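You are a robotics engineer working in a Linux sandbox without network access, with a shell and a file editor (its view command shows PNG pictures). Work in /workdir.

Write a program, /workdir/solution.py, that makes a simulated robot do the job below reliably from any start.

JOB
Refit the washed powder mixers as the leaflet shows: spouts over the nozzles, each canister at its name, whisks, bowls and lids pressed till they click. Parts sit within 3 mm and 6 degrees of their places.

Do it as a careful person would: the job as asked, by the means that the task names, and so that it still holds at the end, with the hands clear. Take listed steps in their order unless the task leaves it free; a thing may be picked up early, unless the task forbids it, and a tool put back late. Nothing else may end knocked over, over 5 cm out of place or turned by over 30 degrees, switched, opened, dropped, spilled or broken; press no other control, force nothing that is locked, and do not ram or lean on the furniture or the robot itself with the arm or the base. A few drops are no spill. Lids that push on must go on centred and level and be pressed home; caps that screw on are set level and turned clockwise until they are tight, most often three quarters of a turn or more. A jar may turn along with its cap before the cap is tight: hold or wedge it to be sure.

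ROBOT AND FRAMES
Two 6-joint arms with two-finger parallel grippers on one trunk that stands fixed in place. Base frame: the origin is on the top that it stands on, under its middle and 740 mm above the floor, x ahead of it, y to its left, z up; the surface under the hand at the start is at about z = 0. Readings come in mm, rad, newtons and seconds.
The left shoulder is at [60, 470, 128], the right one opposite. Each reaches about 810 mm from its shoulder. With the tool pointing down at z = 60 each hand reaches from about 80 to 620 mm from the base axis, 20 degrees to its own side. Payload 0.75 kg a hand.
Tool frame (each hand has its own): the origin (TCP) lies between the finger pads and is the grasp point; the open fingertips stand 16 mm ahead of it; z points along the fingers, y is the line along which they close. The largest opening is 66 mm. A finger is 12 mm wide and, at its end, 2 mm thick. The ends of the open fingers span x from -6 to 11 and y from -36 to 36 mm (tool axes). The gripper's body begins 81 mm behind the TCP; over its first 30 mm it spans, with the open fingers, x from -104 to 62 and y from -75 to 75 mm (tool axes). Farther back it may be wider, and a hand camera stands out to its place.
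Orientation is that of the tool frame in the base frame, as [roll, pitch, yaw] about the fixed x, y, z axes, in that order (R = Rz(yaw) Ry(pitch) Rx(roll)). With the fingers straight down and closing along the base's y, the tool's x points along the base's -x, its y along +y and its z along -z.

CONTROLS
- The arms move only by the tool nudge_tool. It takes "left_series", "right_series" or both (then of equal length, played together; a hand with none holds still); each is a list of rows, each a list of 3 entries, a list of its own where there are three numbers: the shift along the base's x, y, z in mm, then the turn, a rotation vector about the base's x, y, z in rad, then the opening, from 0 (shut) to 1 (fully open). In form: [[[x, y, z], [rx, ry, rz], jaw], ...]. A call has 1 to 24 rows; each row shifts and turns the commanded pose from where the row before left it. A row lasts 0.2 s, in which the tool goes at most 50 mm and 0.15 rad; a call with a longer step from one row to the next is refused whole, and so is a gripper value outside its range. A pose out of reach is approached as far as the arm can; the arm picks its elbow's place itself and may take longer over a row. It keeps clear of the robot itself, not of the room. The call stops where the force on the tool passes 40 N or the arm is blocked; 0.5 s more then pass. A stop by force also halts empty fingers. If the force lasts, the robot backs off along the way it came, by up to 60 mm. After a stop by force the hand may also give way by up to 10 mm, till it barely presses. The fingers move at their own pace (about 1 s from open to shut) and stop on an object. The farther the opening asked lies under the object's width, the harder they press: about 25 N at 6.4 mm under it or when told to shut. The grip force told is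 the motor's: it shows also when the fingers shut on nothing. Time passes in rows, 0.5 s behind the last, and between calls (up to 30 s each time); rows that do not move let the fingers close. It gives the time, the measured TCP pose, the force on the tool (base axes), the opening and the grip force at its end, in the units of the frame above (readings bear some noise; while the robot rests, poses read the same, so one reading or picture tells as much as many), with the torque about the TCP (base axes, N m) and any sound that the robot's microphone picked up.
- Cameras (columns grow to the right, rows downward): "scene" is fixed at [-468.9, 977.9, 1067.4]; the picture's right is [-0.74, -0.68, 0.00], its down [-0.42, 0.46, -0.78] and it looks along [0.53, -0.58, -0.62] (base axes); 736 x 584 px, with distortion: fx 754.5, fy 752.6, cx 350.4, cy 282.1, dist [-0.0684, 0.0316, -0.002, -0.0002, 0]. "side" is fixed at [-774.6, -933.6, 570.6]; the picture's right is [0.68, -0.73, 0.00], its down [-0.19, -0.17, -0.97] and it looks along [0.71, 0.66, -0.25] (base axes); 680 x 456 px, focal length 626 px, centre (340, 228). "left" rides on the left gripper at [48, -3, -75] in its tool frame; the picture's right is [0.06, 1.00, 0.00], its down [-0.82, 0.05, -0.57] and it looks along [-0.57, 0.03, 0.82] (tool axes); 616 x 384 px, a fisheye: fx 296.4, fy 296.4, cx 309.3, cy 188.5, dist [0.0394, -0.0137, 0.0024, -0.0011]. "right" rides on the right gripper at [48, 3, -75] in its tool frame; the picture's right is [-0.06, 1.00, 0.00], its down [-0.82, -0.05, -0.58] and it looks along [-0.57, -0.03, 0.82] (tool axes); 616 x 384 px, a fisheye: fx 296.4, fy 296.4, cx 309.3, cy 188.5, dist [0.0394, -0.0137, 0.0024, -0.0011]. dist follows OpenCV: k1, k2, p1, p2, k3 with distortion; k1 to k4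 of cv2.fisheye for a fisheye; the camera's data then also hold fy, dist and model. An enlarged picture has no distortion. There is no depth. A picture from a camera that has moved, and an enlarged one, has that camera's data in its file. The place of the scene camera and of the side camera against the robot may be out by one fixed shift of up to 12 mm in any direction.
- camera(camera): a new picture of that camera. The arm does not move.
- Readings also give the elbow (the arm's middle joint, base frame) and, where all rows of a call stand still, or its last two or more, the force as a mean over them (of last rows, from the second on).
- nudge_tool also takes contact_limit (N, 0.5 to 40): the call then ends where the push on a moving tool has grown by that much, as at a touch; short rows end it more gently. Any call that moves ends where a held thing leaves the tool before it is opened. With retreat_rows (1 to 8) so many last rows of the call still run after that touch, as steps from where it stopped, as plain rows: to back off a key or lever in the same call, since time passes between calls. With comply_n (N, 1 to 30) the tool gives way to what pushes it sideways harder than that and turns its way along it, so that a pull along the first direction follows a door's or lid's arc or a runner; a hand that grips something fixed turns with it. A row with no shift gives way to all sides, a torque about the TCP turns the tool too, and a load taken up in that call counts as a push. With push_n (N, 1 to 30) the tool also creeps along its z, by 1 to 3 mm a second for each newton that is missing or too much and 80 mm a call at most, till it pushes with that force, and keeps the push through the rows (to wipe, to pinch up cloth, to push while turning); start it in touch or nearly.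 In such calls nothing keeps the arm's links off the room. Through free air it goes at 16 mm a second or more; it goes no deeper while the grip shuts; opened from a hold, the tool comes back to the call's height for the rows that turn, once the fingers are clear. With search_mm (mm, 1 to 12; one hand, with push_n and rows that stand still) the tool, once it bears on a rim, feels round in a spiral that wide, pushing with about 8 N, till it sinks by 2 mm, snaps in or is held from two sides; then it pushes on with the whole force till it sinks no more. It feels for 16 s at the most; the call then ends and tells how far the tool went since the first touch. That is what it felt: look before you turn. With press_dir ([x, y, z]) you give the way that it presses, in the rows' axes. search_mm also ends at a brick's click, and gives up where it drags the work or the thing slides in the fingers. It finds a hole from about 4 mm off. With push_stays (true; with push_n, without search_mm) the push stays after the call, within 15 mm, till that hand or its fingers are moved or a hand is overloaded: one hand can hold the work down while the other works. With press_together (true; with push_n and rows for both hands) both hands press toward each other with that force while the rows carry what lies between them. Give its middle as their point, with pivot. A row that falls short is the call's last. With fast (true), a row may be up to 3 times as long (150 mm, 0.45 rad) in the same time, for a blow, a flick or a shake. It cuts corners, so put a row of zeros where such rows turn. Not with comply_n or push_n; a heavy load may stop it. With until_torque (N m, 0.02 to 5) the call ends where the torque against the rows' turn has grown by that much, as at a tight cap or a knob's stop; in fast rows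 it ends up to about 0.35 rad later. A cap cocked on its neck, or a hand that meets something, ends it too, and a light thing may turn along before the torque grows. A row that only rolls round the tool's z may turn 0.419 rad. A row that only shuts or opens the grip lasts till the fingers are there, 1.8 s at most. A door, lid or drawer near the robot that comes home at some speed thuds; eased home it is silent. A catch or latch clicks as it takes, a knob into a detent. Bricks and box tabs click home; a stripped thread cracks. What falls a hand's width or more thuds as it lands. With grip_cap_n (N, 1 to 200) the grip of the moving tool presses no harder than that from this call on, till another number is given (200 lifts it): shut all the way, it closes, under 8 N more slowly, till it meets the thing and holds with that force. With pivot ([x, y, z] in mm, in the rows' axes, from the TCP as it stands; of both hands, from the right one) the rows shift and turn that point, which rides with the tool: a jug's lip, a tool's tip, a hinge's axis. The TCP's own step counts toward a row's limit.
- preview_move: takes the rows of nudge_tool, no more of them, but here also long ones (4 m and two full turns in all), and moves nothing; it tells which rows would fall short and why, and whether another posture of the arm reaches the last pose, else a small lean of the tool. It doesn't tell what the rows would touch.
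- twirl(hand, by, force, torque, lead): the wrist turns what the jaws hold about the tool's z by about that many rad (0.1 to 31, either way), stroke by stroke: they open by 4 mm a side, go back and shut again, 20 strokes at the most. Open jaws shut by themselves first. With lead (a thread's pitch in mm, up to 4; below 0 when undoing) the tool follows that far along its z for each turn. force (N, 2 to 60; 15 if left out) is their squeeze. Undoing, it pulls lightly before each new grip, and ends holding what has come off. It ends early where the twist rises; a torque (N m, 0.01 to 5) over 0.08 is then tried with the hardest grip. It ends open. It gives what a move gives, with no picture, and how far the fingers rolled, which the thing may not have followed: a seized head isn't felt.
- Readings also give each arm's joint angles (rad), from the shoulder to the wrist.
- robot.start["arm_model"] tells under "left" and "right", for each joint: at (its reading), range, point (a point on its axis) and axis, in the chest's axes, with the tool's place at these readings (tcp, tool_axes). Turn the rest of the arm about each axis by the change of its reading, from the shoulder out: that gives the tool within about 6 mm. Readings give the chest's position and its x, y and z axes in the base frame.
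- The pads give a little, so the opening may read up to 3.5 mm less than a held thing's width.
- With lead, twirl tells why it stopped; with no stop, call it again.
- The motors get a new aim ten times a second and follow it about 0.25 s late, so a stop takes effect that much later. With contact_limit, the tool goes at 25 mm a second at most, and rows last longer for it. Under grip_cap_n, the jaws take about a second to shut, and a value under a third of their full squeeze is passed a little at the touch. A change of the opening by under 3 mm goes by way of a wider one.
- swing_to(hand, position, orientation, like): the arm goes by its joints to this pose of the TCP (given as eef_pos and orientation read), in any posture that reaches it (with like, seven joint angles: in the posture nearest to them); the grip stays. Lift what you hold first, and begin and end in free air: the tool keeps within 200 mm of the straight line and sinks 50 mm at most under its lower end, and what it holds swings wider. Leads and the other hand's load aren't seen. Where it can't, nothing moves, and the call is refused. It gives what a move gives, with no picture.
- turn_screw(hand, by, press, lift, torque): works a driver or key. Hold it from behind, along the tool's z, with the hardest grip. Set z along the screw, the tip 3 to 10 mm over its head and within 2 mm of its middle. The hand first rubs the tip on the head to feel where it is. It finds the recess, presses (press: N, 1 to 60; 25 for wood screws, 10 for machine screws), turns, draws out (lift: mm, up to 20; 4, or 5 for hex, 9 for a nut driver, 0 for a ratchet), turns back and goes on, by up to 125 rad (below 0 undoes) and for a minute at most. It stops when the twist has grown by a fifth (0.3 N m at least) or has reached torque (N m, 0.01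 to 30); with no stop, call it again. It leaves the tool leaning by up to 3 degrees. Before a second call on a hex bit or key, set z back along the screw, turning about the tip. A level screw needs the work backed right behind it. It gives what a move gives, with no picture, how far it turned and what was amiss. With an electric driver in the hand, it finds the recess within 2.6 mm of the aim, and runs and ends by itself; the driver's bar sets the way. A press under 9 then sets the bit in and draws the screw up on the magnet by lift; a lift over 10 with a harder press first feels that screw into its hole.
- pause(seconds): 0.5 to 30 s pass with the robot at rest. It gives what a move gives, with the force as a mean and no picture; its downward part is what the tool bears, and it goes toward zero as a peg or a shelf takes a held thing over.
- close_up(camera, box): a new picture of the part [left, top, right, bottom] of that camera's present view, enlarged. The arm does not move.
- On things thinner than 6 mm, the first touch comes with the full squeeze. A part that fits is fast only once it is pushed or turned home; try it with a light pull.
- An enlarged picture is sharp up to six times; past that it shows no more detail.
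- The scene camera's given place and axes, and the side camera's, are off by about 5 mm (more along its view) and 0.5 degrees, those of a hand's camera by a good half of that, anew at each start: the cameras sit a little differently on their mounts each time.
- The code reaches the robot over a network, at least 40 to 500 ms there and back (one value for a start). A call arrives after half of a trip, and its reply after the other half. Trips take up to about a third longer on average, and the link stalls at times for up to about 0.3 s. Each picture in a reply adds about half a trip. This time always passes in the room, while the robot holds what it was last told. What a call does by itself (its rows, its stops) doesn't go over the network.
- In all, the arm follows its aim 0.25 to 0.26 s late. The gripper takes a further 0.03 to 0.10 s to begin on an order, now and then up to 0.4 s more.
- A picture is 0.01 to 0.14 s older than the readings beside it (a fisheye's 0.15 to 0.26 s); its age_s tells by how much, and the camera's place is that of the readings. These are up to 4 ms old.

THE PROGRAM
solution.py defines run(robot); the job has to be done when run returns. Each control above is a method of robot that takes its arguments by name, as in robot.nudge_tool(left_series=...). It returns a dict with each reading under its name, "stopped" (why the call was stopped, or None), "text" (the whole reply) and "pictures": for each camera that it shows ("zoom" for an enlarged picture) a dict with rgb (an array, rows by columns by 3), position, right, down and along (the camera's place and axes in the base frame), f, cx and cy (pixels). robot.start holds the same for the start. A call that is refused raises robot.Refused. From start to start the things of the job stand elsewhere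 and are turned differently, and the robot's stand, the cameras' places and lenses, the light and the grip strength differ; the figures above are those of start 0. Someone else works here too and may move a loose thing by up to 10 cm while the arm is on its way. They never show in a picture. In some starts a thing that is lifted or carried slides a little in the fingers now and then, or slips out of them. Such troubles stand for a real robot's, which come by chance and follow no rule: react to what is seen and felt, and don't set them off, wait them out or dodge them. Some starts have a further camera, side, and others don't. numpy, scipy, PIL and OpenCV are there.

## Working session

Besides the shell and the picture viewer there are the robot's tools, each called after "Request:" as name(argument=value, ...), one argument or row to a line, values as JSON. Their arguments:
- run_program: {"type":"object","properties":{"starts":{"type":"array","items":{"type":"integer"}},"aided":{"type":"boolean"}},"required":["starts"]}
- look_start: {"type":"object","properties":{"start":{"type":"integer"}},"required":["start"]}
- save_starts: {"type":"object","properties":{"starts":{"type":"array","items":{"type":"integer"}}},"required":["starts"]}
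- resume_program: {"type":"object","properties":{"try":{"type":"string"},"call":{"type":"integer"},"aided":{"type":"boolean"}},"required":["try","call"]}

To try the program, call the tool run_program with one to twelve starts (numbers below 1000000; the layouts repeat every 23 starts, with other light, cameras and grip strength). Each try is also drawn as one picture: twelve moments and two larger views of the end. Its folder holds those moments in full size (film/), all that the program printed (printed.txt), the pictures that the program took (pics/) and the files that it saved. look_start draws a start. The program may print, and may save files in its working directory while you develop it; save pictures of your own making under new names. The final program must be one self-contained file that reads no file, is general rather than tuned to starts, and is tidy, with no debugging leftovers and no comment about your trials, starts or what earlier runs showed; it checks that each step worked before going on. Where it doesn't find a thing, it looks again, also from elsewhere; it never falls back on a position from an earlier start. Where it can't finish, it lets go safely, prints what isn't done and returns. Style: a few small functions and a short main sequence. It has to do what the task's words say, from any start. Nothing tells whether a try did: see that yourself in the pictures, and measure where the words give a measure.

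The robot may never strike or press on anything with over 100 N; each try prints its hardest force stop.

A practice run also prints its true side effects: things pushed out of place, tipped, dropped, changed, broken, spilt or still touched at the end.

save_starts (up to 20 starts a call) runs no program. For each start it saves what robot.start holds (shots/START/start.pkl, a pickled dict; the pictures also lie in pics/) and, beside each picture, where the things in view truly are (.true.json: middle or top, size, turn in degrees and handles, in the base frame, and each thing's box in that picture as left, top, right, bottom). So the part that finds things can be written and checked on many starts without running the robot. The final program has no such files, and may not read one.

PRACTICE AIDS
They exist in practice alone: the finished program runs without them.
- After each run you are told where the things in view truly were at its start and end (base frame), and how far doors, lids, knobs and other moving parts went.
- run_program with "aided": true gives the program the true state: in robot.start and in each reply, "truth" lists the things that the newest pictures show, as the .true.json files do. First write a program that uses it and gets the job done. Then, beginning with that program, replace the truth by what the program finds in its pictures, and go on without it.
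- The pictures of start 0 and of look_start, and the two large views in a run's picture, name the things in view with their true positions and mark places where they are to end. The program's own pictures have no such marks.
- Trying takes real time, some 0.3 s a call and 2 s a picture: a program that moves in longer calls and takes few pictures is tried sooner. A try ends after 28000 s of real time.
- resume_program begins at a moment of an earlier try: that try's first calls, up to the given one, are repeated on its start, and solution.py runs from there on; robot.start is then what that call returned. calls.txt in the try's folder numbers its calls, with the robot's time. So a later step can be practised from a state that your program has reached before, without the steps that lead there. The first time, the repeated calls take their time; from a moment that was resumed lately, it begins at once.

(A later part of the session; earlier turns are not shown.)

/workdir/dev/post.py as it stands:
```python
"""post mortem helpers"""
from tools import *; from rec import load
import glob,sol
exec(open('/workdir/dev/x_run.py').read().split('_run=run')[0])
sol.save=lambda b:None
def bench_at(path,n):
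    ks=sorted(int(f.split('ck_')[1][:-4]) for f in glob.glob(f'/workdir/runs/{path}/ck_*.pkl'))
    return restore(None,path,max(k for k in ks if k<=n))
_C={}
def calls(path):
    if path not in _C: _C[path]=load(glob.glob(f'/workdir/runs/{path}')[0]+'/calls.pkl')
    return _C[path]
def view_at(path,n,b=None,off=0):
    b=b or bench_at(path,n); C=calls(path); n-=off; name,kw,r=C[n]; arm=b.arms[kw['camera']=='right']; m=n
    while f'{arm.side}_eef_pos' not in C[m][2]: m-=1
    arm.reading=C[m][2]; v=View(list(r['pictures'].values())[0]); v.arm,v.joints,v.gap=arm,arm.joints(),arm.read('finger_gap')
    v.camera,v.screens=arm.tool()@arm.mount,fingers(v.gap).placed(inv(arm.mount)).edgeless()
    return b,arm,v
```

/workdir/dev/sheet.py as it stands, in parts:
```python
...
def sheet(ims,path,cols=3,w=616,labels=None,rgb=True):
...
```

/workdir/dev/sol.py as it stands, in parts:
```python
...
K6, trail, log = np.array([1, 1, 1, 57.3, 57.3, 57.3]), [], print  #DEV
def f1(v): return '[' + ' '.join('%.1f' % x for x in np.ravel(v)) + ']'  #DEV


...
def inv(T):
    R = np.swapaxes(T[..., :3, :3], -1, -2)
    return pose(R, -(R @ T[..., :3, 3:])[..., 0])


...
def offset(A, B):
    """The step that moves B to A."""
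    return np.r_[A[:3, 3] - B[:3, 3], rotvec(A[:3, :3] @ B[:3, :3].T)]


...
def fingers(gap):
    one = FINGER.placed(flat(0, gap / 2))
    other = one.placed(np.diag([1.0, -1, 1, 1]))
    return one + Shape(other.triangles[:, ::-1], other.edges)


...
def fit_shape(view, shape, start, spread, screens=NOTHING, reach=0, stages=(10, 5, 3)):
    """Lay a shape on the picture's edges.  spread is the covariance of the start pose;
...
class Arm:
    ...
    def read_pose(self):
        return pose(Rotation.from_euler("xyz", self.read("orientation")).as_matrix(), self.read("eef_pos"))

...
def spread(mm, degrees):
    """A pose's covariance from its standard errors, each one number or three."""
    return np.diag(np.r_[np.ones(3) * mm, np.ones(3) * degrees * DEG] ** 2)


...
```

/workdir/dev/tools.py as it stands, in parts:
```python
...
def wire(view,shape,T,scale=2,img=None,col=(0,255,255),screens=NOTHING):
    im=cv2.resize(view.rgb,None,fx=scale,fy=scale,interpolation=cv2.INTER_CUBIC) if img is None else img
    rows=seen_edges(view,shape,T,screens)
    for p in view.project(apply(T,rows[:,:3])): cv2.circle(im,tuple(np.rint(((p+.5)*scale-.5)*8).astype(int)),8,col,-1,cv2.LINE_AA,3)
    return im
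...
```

View /workdir/runs/021_start26/film.png

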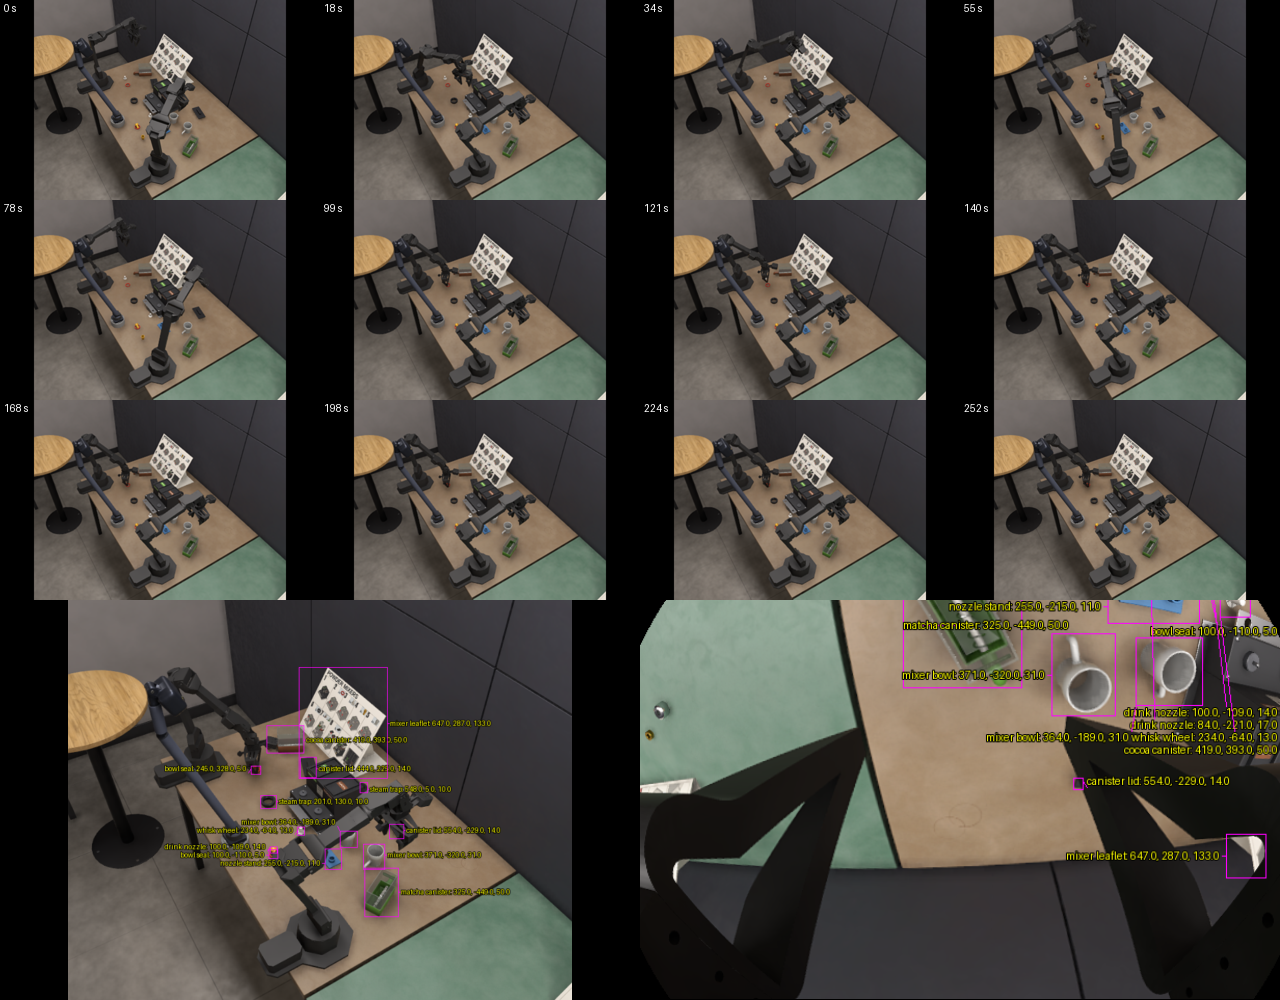

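```bash
cd /workdir; cat > dev/t13.py <<'E'
from post import *
p='021_start26'; b=bench_at(p,41); C=calls(p); ims=[]
for a in b.arms:
    a.reading=C[0][2]; m0=inv(a.read_pose())@a.lens.stated; print(a.side,'mount',f1(offset(a.mount,m0)*K6),f1(a.errors[12:]*K6))
arm=b.arms[0]; arm.reading=C[0][2]; m0=inv(arm.read_pose())@arm.lens.stated
for n in [i for i in range(1,47) if C[i][0] in('close_up','camera') and C[i][1]['camera']=='left']:
    _,_,v=view_at(p,n,b); out=[]
    for S in (m0,arm.mount):
        f=fit_shape(v,fingers(v.gap),inv(S),spread(2.5,.3),reach=30,stages=(10,5,3)); out.append('%.2f %d '%(f.support,f.count)+f1(offset(inv(f.T),m0)*K6))
    print(n,C[n][0],v.gap,*out)
    if C[n][0]=='close_up' and len(ims)<4: ims.append(wire(v,fingers(v.gap),inv(arm.mount),1))
sheet(ims,'pics/a.png',cols=4,w=380)
E
rm -f pics/a.png; python3 dev/t13.py
```

```text
left mount [0.0 0.0 0.0 0.0 0.0 0.0] [2.7 -2.0 -3.1 0.0 -0.2 -0.0]
right mount [-4.4 -0.3 1.1 0.2 -0.0 -0.0] [-0.5 -0.2 -0.6 -0.1 -0.0 -0.1]
3 close_up 66.0 0.57 131 [2.1 -0.0 0.4 -0.1 -0.3 0.2] 0.57 131 [2.1 -0.0 0.4 -0.1 -0.3 0.2]
4 camera 66.0 0.63 158 [1.0 -5.2 1.8 -0.0 -0.2 0.0] 0.63 158 [1.0 -5.2 1.8 -0.0 -0.2 0.0]
6 close_up 66.0 0.59 131 [2.0 0.0 0.4 -0.0 -0.3 0.2] 0.59 131 [2.0 0.0 0.4 -0.0 -0.3 0.2]
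7 camera 66.0 0.60 158 [2.1 0.9 1.5 -0.2 -0.3 0.9] 0.60 158 [2.1 0.9 1.5 -0.2 -0.3 0.9]
9 close_up 66.0 0.62 131 [2.0 -0.2 0.4 -0.1 -0.3 0.1] 0.62 131 [2.0 -0.2 0.4 -0.1 -0.3 0.1]
10 camera 66.0 0.52 158 [1.9 0.2 0.5 -0.1 -0.2 0.3] 0.52 158 [1.9 0.2 0.5 -0.1 -0.2 0.3]
12 close_up 66.0 0.61 131 [2.0 0.1 0.5 -0.1 -0.3 0.3] 0.61 131 [2.0 0.1 0.5 -0.1 -0.3 0.3]
13 camera 66.0 0.59 158 [1.9 -0.0 0.3 -0.1 -0.2 0.2] 0.59 158 [1.9 -0.0 0.3 -0.1 -0.2 0.2]
15 close_up 66.0 0.49 131 [1.8 -0.2 -0.1 -0.1 -0.2 0.1] 0.49 131 [1.8 -0.2 -0.1 -0.1 -0.2 0.1]
16 camera 66.0 0.49 158 [1.7 -0.4 -0.2 -0.2 -0.2 -0.0] 0.49 158 [1.7 -0.4 -0.2 -0.2 -0.2 -0.0]
18 close_up 66.0 0.63 131 [2.0 0.0 0.3 -0.0 -0.3 0.2] 0.63 131 [2.0 0.0 0.3 -0.0 -0.3 0.2]
19 camera 66.0 0.58 158 [2.0 0.4 0.7 -0.1 -0.2 0.5] 0.58 158 [2.0 0.4 0.7 -0.1 -0.2 0.5]
22 close_up 66.0 0.55 131 [2.0 0.0 0.5 -0.0 -0.3 0.2] 0.55 131 [2.0 0.0 0.5 -0.0 -0.3 0.2]
23 camera 66.0 0.55 158 [2.2 0.8 1.4 -0.2 -0.3 0.9] 0.55 158 [2.2 0.8 1.4 -0.2 -0.3 0.9]
44 close_up 58.0 0.46 65 [1.6 -0.2 0.4 -0.1 -0.1 0.2] 0.46 65 [1.6 -0.2 0.4 -0.1 -0.1 0.2]
46 close_up 58.0 0.49 68 [1.5 -0.3 0.3 -0.0 -0.1 0.1] 0.49 68 [1.5 -0.3 0.3 -0.0 -0.1 0.1]
```

View /workdir/pics/a.png

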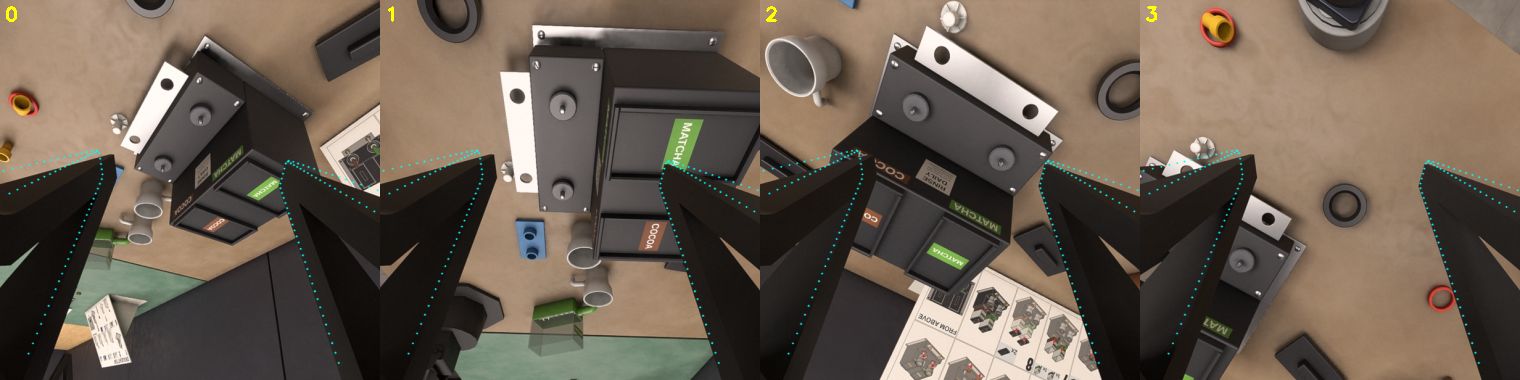

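```bash
cd /workdir; wc -l dev/src/*.py; cat dev/src/h_start.py; cat dev/t13.py
```

```text
  101 dev/src/a_geom.py
  130 dev/src/b_shape.py
   61 dev/src/c_models.py
  128 dev/src/d_view.py
  170 dev/src/e_arm.py
   76 dev/src/f_gauge.py
  155 dev/src/g_room.py
   31 dev/src/h_start.py
   95 dev/src/i_kinds.py
  105 dev/src/j_plan.py
   61 dev/src/k_bench.py
  173 dev/src/l_find.py
   90 dev/src/l_survey.py
  199 dev/src/m_work.py
   82 dev/src/n_main.py
 1657 total
# ------------------------------------------------------- getting the bearings

def find_mount(arm, views):
    """Where the camera truly sits on the hand, from how it sees the fingers."""
    start, doubt = inv(arm.mount), spread(2.5, 0.3)
    fits = [fit_shape(view, fingers(view.gap), start, doubt, reach=30, stages=(10, 5, 3)) for view in views]
    fits = [fit for fit in fits if fit.support > 0.7]
    if fits:
        weight = sum(fit.weight for fit in fits) + np.linalg.inv(doubt)
        arm.mount = inv(moved(start, np.linalg.solve(weight, sum(fit.weight @ offset(fit.T, start) for fit in fits))))
    return bool(fits)


def sight_machine(view, gauge, screens=NOTHING):
    """Measure the machine in a view, from where the gauge expects it."""
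    doubt = gauge.doubt(view)
    reach = 3 * np.sqrt(np.trace(doubt[:3, :3])) * view.focal[0] / norm(gauge.machine[:3, 3] - view.camera[:3, 3])
    return measure(view, MACHINE, gauge.machine, 2 * doubt, screens, reach=int(np.clip(reach, 8, 60)), stages=(9, 5, 3, 3))


def search_machine(view):
    """The best of many tries to lay the machine on a picture, anywhere between the arms."""
    fits = []
    for x, y, yaw in itertools.product((230, 310, 390), (-80, 0, 80), (-0.1, 0.1)):
        T = flat(x, y, 0, yaw)
        fits.append(measure(view, MACHINE, T, spread((40, 40, 1), (0.1, 0.1, 6)) + camera_doubt(view, T, 8, 2.5),
                            reach=45, stages=(12, 8, 5)))
    best = max(fits, key=lambda fit: fit.support * np.sqrt(fit.count))
    return measure(view, MACHINE, best.T, spread(10, 2), stages=(6, 4, 3))


from post import *
p='021_start26'; b=bench_at(p,41); C=calls(p); ims=[]
for a in b.arms:
    a.reading=C[0][2]; m0=inv(a.read_pose())@a.lens.stated; print(a.side,'mount',f1(offset(a.mount,m0)*K6),f1(a.errors[12:]*K6))
arm=b.arms[0]; arm.reading=C[0][2]; m0=inv(arm.read_pose())@arm.lens.stated
for n in [i for i in range(1,47) if C[i][0] in('close_up','camera') and C[i][1]['camera']=='left']:
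    _,_,v=view_at(p,n,b); out=[]
    for S in (m0,arm.mount):
        f=fit_shape(v,fingers(v.gap),inv(S),spread(2.5,.3),reach=30,stages=(10,5,3)); out.append('%.2f %d '%(f.support,f.count)+f1(offset(inv(f.T),m0)*K6))
    print(n,C[n][0],v.gap,*out)
    if C[n][0]=='close_up' and len(ims)<4: ims.append(wire(v,fingers(v.gap),inv(arm.mount),1))
sheet(ims,'pics/a.png',cols=4,w=380)
```

```bash
cd /workdir; cat dev/src/a_geom.py dev/src/b_shape.py dev/src/c_models.py
```

```text
"""Refit the two powder mixers.

Every part is found by colour, measured by fitting its known shape to the
edges in a hand camera's picture, gripped, measured again in the fingers and
set in its place.  The machine itself is the gauge: its edges tell where the
hand truly is, whatever the motors read.  Lengths are in mm, angles in rad.
"""
import itertools

import cv2
import numpy as np
from scipy.spatial.transform import Rotation

# ---------------------------------------------------------------- geometry

X, Y, Z = np.eye(3)
DEG = np.pi / 180
norm = np.linalg.norm
K6, trail, log = np.array([1, 1, 1, 57.3, 57.3, 57.3]), [], print  #DEV
def f1(v): return '[' + ' '.join('%.1f' % x for x in np.ravel(v)) + ']'  #DEV


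def unit(v):
    v = np.asarray(v, float)
    return v / np.maximum(norm(v, axis=-1, keepdims=True), 1e-12)


def rot(vector):
    return Rotation.from_rotvec(vector).as_matrix()


def rotvec(R):
    return Rotation.from_matrix(R).as_rotvec()


def turn(axis, angles):
    """Rotation matrices about the x (0), y (1) or z (2) axis."""
    R, i, j = np.zeros(np.shape(angles) + (3, 3)), (axis + 1) % 3, (axis + 2) % 3
    R[..., axis, axis], R[..., j, i], R[..., i, j] = 1, np.sin(angles), -np.sin(angles)
    R[..., i, i] = R[..., j, j] = np.cos(angles)
    return R


def pose(R, p=(0, 0, 0)):
    """A pose, or many, as 4 x 4 matrices."""
    T = np.zeros(np.broadcast(R[..., 0], p).shape[:-1] + (4, 4))
    T[..., :3, :3], T[..., :3, 3], T[..., 3, 3] = R, p, 1
    return T


def flat(x, y, z=0.0, yaw=0.0):
    return pose(turn(2, yaw), np.stack(np.broadcast_arrays(x, y, z), -1))


def inv(T):
    R = np.swapaxes(T[..., :3, :3], -1, -2)
    return pose(R, -(R @ T[..., :3, 3:])[..., 0])


def grid(*ranges):
    """Every combination of the values, as one array for each range."""
    return np.reshape(np.meshgrid(*ranges, indexing="ij"), (len(ranges), -1))


def apply(T, points):
    """Points carried by a pose, or by each of many."""
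    shift = T[:3, 3] if T.ndim == 2 else T[:, None, :3, 3]
    return np.asarray(points, float) @ np.swapaxes(T[..., :3, :3], -1, -2) + shift


def moved(T, step):
    """T shifted by step[:3] and turned about its own origin by step[3:], in its parent's axes."""
    return pose(rot(step[3:]) @ T[:3, :3], T[:3, 3] + step[:3])


def shifted(T, shift):
    return pose(T[:3, :3], T[:3, 3] + shift)


def offset(A, B):
    """The step that moves B to A."""
    return np.r_[A[:3, 3] - B[:3, 3], rotvec(A[:3, :3] @ B[:3, :3].T)]


def from_axes(axes, origin):
    u, _, vt = np.linalg.svd(np.array(axes, float).T)
    return pose(u @ vt, origin)


def yaw_of(T):
    return np.arctan2(T[1, 0], T[0, 0])


def wrap(angle):
    return (angle + np.pi) % (2 * np.pi) - np.pi


def angle_between(a, b):
    return np.arctan2(norm(np.cross(a, b)), np.dot(a, b))


# ------------------------------------------------------------------ shapes

class Shape:
    """Triangles that hide things, and points along the edges that a picture can show.

    An edge row holds the point, its tangent, the normals of the two faces that meet there,
    whether they make a crease, and how truly the edge is modelled (mm).
    """

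    def __init__(self, triangles, edges):
        self.triangles, self.edges = triangles, edges

    def __add__(self, other):
        return Shape(np.vstack([self.triangles, other.triangles]), np.vstack([self.edges, other.edges]))

    def placed(self, T):
        edges = self.edges.copy()
        edges[:, :3] = apply(T, edges[:, :3])
        for i in (3, 6, 9):
            edges[:, i:i + 3] = edges[:, i:i + 3] @ T[:3, :3].T
        return Shape(apply(T, self.triangles), edges)

    def clear(self):
        return Shape(self.triangles[:0], self.edges)

    def edgeless(self):
        return Shape(self.triangles, self.edges[:0])

    def specks(self, count):
        """Points strewn evenly over the faces."""
        chance, t = np.random.default_rng(0), self.triangles
        areas = np.cumsum(norm(np.cross(t[:, 1] - t[:, 0], t[:, 2] - t[:, 0]), axis=1))
        chosen = t[np.searchsorted(areas, (np.arange(count) + 0.5) / count * areas[-1])]
        return np.sum(chosen * chance.dirichlet((1, 1, 1), count)[..., None], 1)

    def outline(self, eye):
        """The creases and silhouettes that face the eye."""
        e = self.edges
        a, b = (np.sum(e[:, i:i + 3] * (eye - e[:, :3]), 1) > 0 for i in (6, 9))
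        return e[(a != b) | ((e[:, 12] > 0) & a)]


NOTHING = Shape(np.zeros((0, 3, 3)), np.zeros((0, 14)))


def solid(corners, quads, slack, spacing=2.37):
    """A shape from four-sided faces whose corners run counter-clockwise seen from outside."""
    corners, quads = np.array(corners, float), np.array(quads)
    c = corners[quads]
    normals = unit(np.cross(c[:, 2] - c[:, 0], c[:, 3] - c[:, 1]))
    sides = {}
    for normal, quad in zip(normals, quads):
        for i, j in zip(quad, np.roll(quad, -1)):
            sides.setdefault((min(i, j), max(i, j)), []).append(normal)
    edges = []
    for (i, j), faces in sides.items():
        a, b = corners[i], corners[j]
        crease = len(faces) == 1 or faces[0] @ faces[1] < 0.85
        length = norm(b - a)
        if length > 0.1 and (crease or faces[0] @ faces[1] < 0.99999):
            count = int(length / spacing) + 1
            tail = np.r_[(b - a) / length, faces[0], faces[-1], crease, slack]
            edges += [np.r_[a + (b - a) * (k + 0.5) / count, tail] for k in range(count)]
    triangles = np.vstack([c[:, [0, 1, 2]], c[:, [0, 2, 3]]])
    area = norm(np.cross(triangles[:, 1] - triangles[:, 0], triangles[:, 2] - triangles[:, 0]), axis=1)
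    return Shape(triangles[area > 1e-6], np.array(edges).reshape(-1, 14))


def loft(rings, slack, **more):
    """The skin over rings of equally many corners; a last ring like the first closes it."""
    rings = np.array(rings, float)
    closed = np.allclose(rings[0], rings[-1])
    m, n = len(rings) - closed, rings.shape[1]
    quads = [[i * n + k, i * n + (k + 1) % n, (i + 1) % m * n + (k + 1) % n, (i + 1) % m * n + k]
             for i in range(len(rings) - 1) for k in range(n)]
    return solid(rings[:m].reshape(-1, 3), quads, slack, **more)


def lathe(profile, slack=0.15, sides=40):
    """A round shape from (radius, height) pairs that run up its outside."""
    a = np.arange(sides) * 2 * np.pi / sides
    return loft([np.c_[r * np.cos(a), r * np.sin(a), 0 * a + z] for r, z in profile], slack)


def rectangle(x0, x1, y0, y1, z):
    return [(x0, y0, z), (x1, y0, z), (x1, y1, z), (x0, y1, z)]


def block(corners, slack):
    return solid(corners, [[3, 2, 1, 0], [4, 5, 6, 7], [0, 1, 5, 4], [1, 2, 6, 5], [2, 3, 7, 6], [3, 0, 4, 7]], slack)


def box(x0, x1, y0, y1, z0, z1, slack=0.15):
    return block(rectangle(x0, x1, y0, y1, z0) + rectangle(x0, x1, y0, y1, z1), slack)


def walls(x0, x1, y0, y1, z0, z1, thick, slack=0.15):
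    outer, inner = (x0, x1, y0, y1), (x0 + thick, x1 - thick, y0 + thick, y1 - thick)
    return loft([rectangle(*outer, z0), rectangle(*outer, z1), rectangle(*inner, z1), rectangle(*inner, z0)], slack)


def label(corners):
    return solid(corners, [[0, 1, 2, 3]], 0.1, spacing=1.53).clear()


def pipe(path, radius, slack=0.3):
    """A round pipe along (x, z) points."""
    path = np.array([(x, 0, z) for x, z in path], float)
    legs = unit(np.diff(path, axis=0))
    along = unit(np.vstack([legs[:1], legs[:-1] + legs[1:], legs[-1:]]))
    a = np.arange(16)[:, None] * np.pi / 8
    return loft([p + radius * (np.cos(a) * Y + np.sin(a) * np.cross(t, Y)) for p, t in zip(path, along)], slack)


def hidden(points, triangles, margin=0.6):
    """Which points lie behind a triangle, both given from the eye."""
    normals = np.cross(triangles[:, 1] - triangles[:, 0], triangles[:, 2] - triangles[:, 0])
    facing = np.sum(normals * triangles[:, 0], 1) < 0
    triangles, normals = triangles[facing], normals[facing]
    rays = unit(points)
    inside = np.ones((len(points), len(triangles)), bool)
    for k in range(3):
        inside &= rays @ np.cross(triangles[:, k], triangles[:, (k + 1) % 3]).T <= 0
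    i, j = np.nonzero(inside)
    depth = np.sum(normals[j] * triangles[j, 0], 1) / np.minimum(np.sum(normals[j] * rays[i], 1), -1e-9)
    covered = np.zeros(len(points), bool)
    covered[i[depth < norm(points[i], axis=1) - margin]] = True
    return covered


# ------------------------------------------------- the machine and its parts
# The machine's origin lies on the table between its two bosses, x toward its tower.
# A part's origin is the middle of its underside; a spout points along its -x.

LANES = (55.0, -55.0)
DECK, BRACKET, TOWER = 54.6, 35.8, 140.0
HOLE_X, BAY_X = -52.0, 102.0


def bend(start, corner, end, count=5):
    t = np.linspace(0, 1, count)[:, None]
    return list((1 - t) ** 2 * start + 2 * t * (1 - t) * corner + t ** 2 * end)


def machine_shape():
    shape = (box(-34.3, 39.6, -99.2, 99.2, 3.1, DECK, 0.7) + box(39.6, 165.2, -99.2, 99.2, 3.1, TOWER, 0.7)
             + box(-67.8, -34.3, -79.6, 79.6, BRACKET - 4, BRACKET, 0.2) + box(-36.5, 168, -117.4, 117.4, 0.6, 3.1, 0.6)
             + label([(39.6, 20.1, 77.9), (39.6, -20.1, 77.9), (39.6, -20.1, 118), (39.6, 20.1, 118)]))
    lane = (lathe([(14.8, DECK), (14.8, 63.2), (13.5, 64.9), (0, 64.9)], 0.3)
            + lathe([(2.9, 64.9), (2.9, 74.8), (1.9, 75.8), (0, 75.8)], 0.3, 12)
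            + lathe([(8.47, BRACKET), (8.45, BRACKET)]).clear().placed(flat(HOLE_X, 0))
            + loft([rectangle(42.1 + i, 161.7 - i, i - 32.6, 32.6 - i, z)
                    for i, z in ((0, TOWER), (0, 147.9), (2.4, 147.9), (4, 146.3), (4, TOWER))], 0.3, spacing=4.1)
            + label(rectangle(91, 113.1, -23.1, 23.1, TOWER))
            + label([(39.6, 31, 121), (39.6, -31, 121), (39.6, -31, 135), (39.6, 31, 135)]))
    return sum((lane.placed(flat(0, y)) for y in LANES), shape)


def finger_shape():
    """The finger on the tool's +y side, with the jaws shut."""
    horn = block([(-25.2, 6.7, -51.2), (21.7, 7.1, -51.2), (21.7, 32.8, -51.2), (-25.2, 32.8, -51.2)]
                 + rectangle(-1.2, 9, 0, 1.55, 15.9), 0.1)
    drum = lathe([(0, 0), (13.5, 0), (13.5, 28), (0, 28)], sides=12).placed(pose(rot(-X * np.pi / 2), (13, 5.5, -48)))
    return Shape(horn.triangles, horn.edges[horn.edges[:, 2] > -40]) + (drum + box(-25, 21, 6.5, 34, -80, -51)).edgeless()


def fingers(gap):
    one = FINGER.placed(flat(0, gap / 2))
    other = one.placed(np.diag([1.0, -1, 1, 1]))
    return one + Shape(other.triangles[:, ::-1], other.edges)


MACHINE, FINGER = machine_shape(), finger_shape()
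SEAL_SHAPE = lathe([(16.55, 0), (18.8, 0), (20, 1.3), (20, 7.7), (18.8, 9), (16.55, 9), (15.35, 7.7), (15.35, 1.3), (16.55, 0)])
WHISK_SHAPE = lathe([(0, 0), (14, 0), (14, 1.4), (6.47, 1.4)] + bend((6.47, 23), (6.47, 26), (3.5, 26)) + [(0, 26)], sides=32)
NOZZLE_SHAPE = lathe([(5, 0), (7.53, 0), (7.53, 21.6), (11.55, 21.6), (11.55, 34), (9.25, 34), (9.25, 24), (5, 22), (5, 0)],
                     sides=32)
CUP = lathe([(24.1, 0), (24.1, 32), (25, 36), (28.1, 42), (29, 46), (29, 62), (26.3, 62), (25.3, 60), (25.3, 46),
             (20.65, 33), (20.65, 0), (24.1, 0)], 0.25)
SPOUT = pipe([(-22, 23)] + bend((-44, 21), (-52, 20.3), (-52, 13)) + [(-52, 7.3)], 5)
TRAP_SHAPE = lathe([(23, 0), (24.3, 0), (24.3, 8), (29, 8), (29, 18), (28.5, 20), (20.9, 20), (16.85, 13.6), (23, 8), (23, 0)])
CHUTE = pipe([(-55, 23)] + bend((-86, 23), (-96.4, 23), (-96.4, 12)) + [(-96.4, 5)], 9.2, 0.6)
CANISTER_SHAPE = (walls(-55.1, 55.1, -27.9, 27.9, 0, 35.3, 2.7, 0.4) + walls(-55.1, 55.1, -27.9, 27.9, 35.3, 100, 2.7).clear()
                  + CHUTE + label([(-55.1, 22.5, 63.3), (-55.1, -22.5, 63.3), (-55.1, -22.5, 79.2), (-55.1, 22.5, 79.2)]))
LID_SHAPE = (box(-55.5, 55.5, -28.25, 28.25, 6.8, 13.1, 0.3) + box(-51.3, 51.3, -24.1, 24.1, 0, 6.8, 0.4)
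             + box(-25, 25, -6.6, 6.6, 13.1, 27.6, 0.6))
STAND_SHAPE = sum((lathe([(11.4, 8), (11.4, 22), (8.5, 22), (8.5, 8)], 0.5, 16).placed(flat(x, 0)) for x in (26, -26)),
                  box(-50, 50, -25, 25, 0, 8, 0.6))
LEAFLET_SHAPE = solid([(-96.5, 210, 0), (-96.5, -210, 0), (0, -210, 265), (0, 210, 265)], [[0, 1, 2, 3]], 1.5, spacing=6)
```

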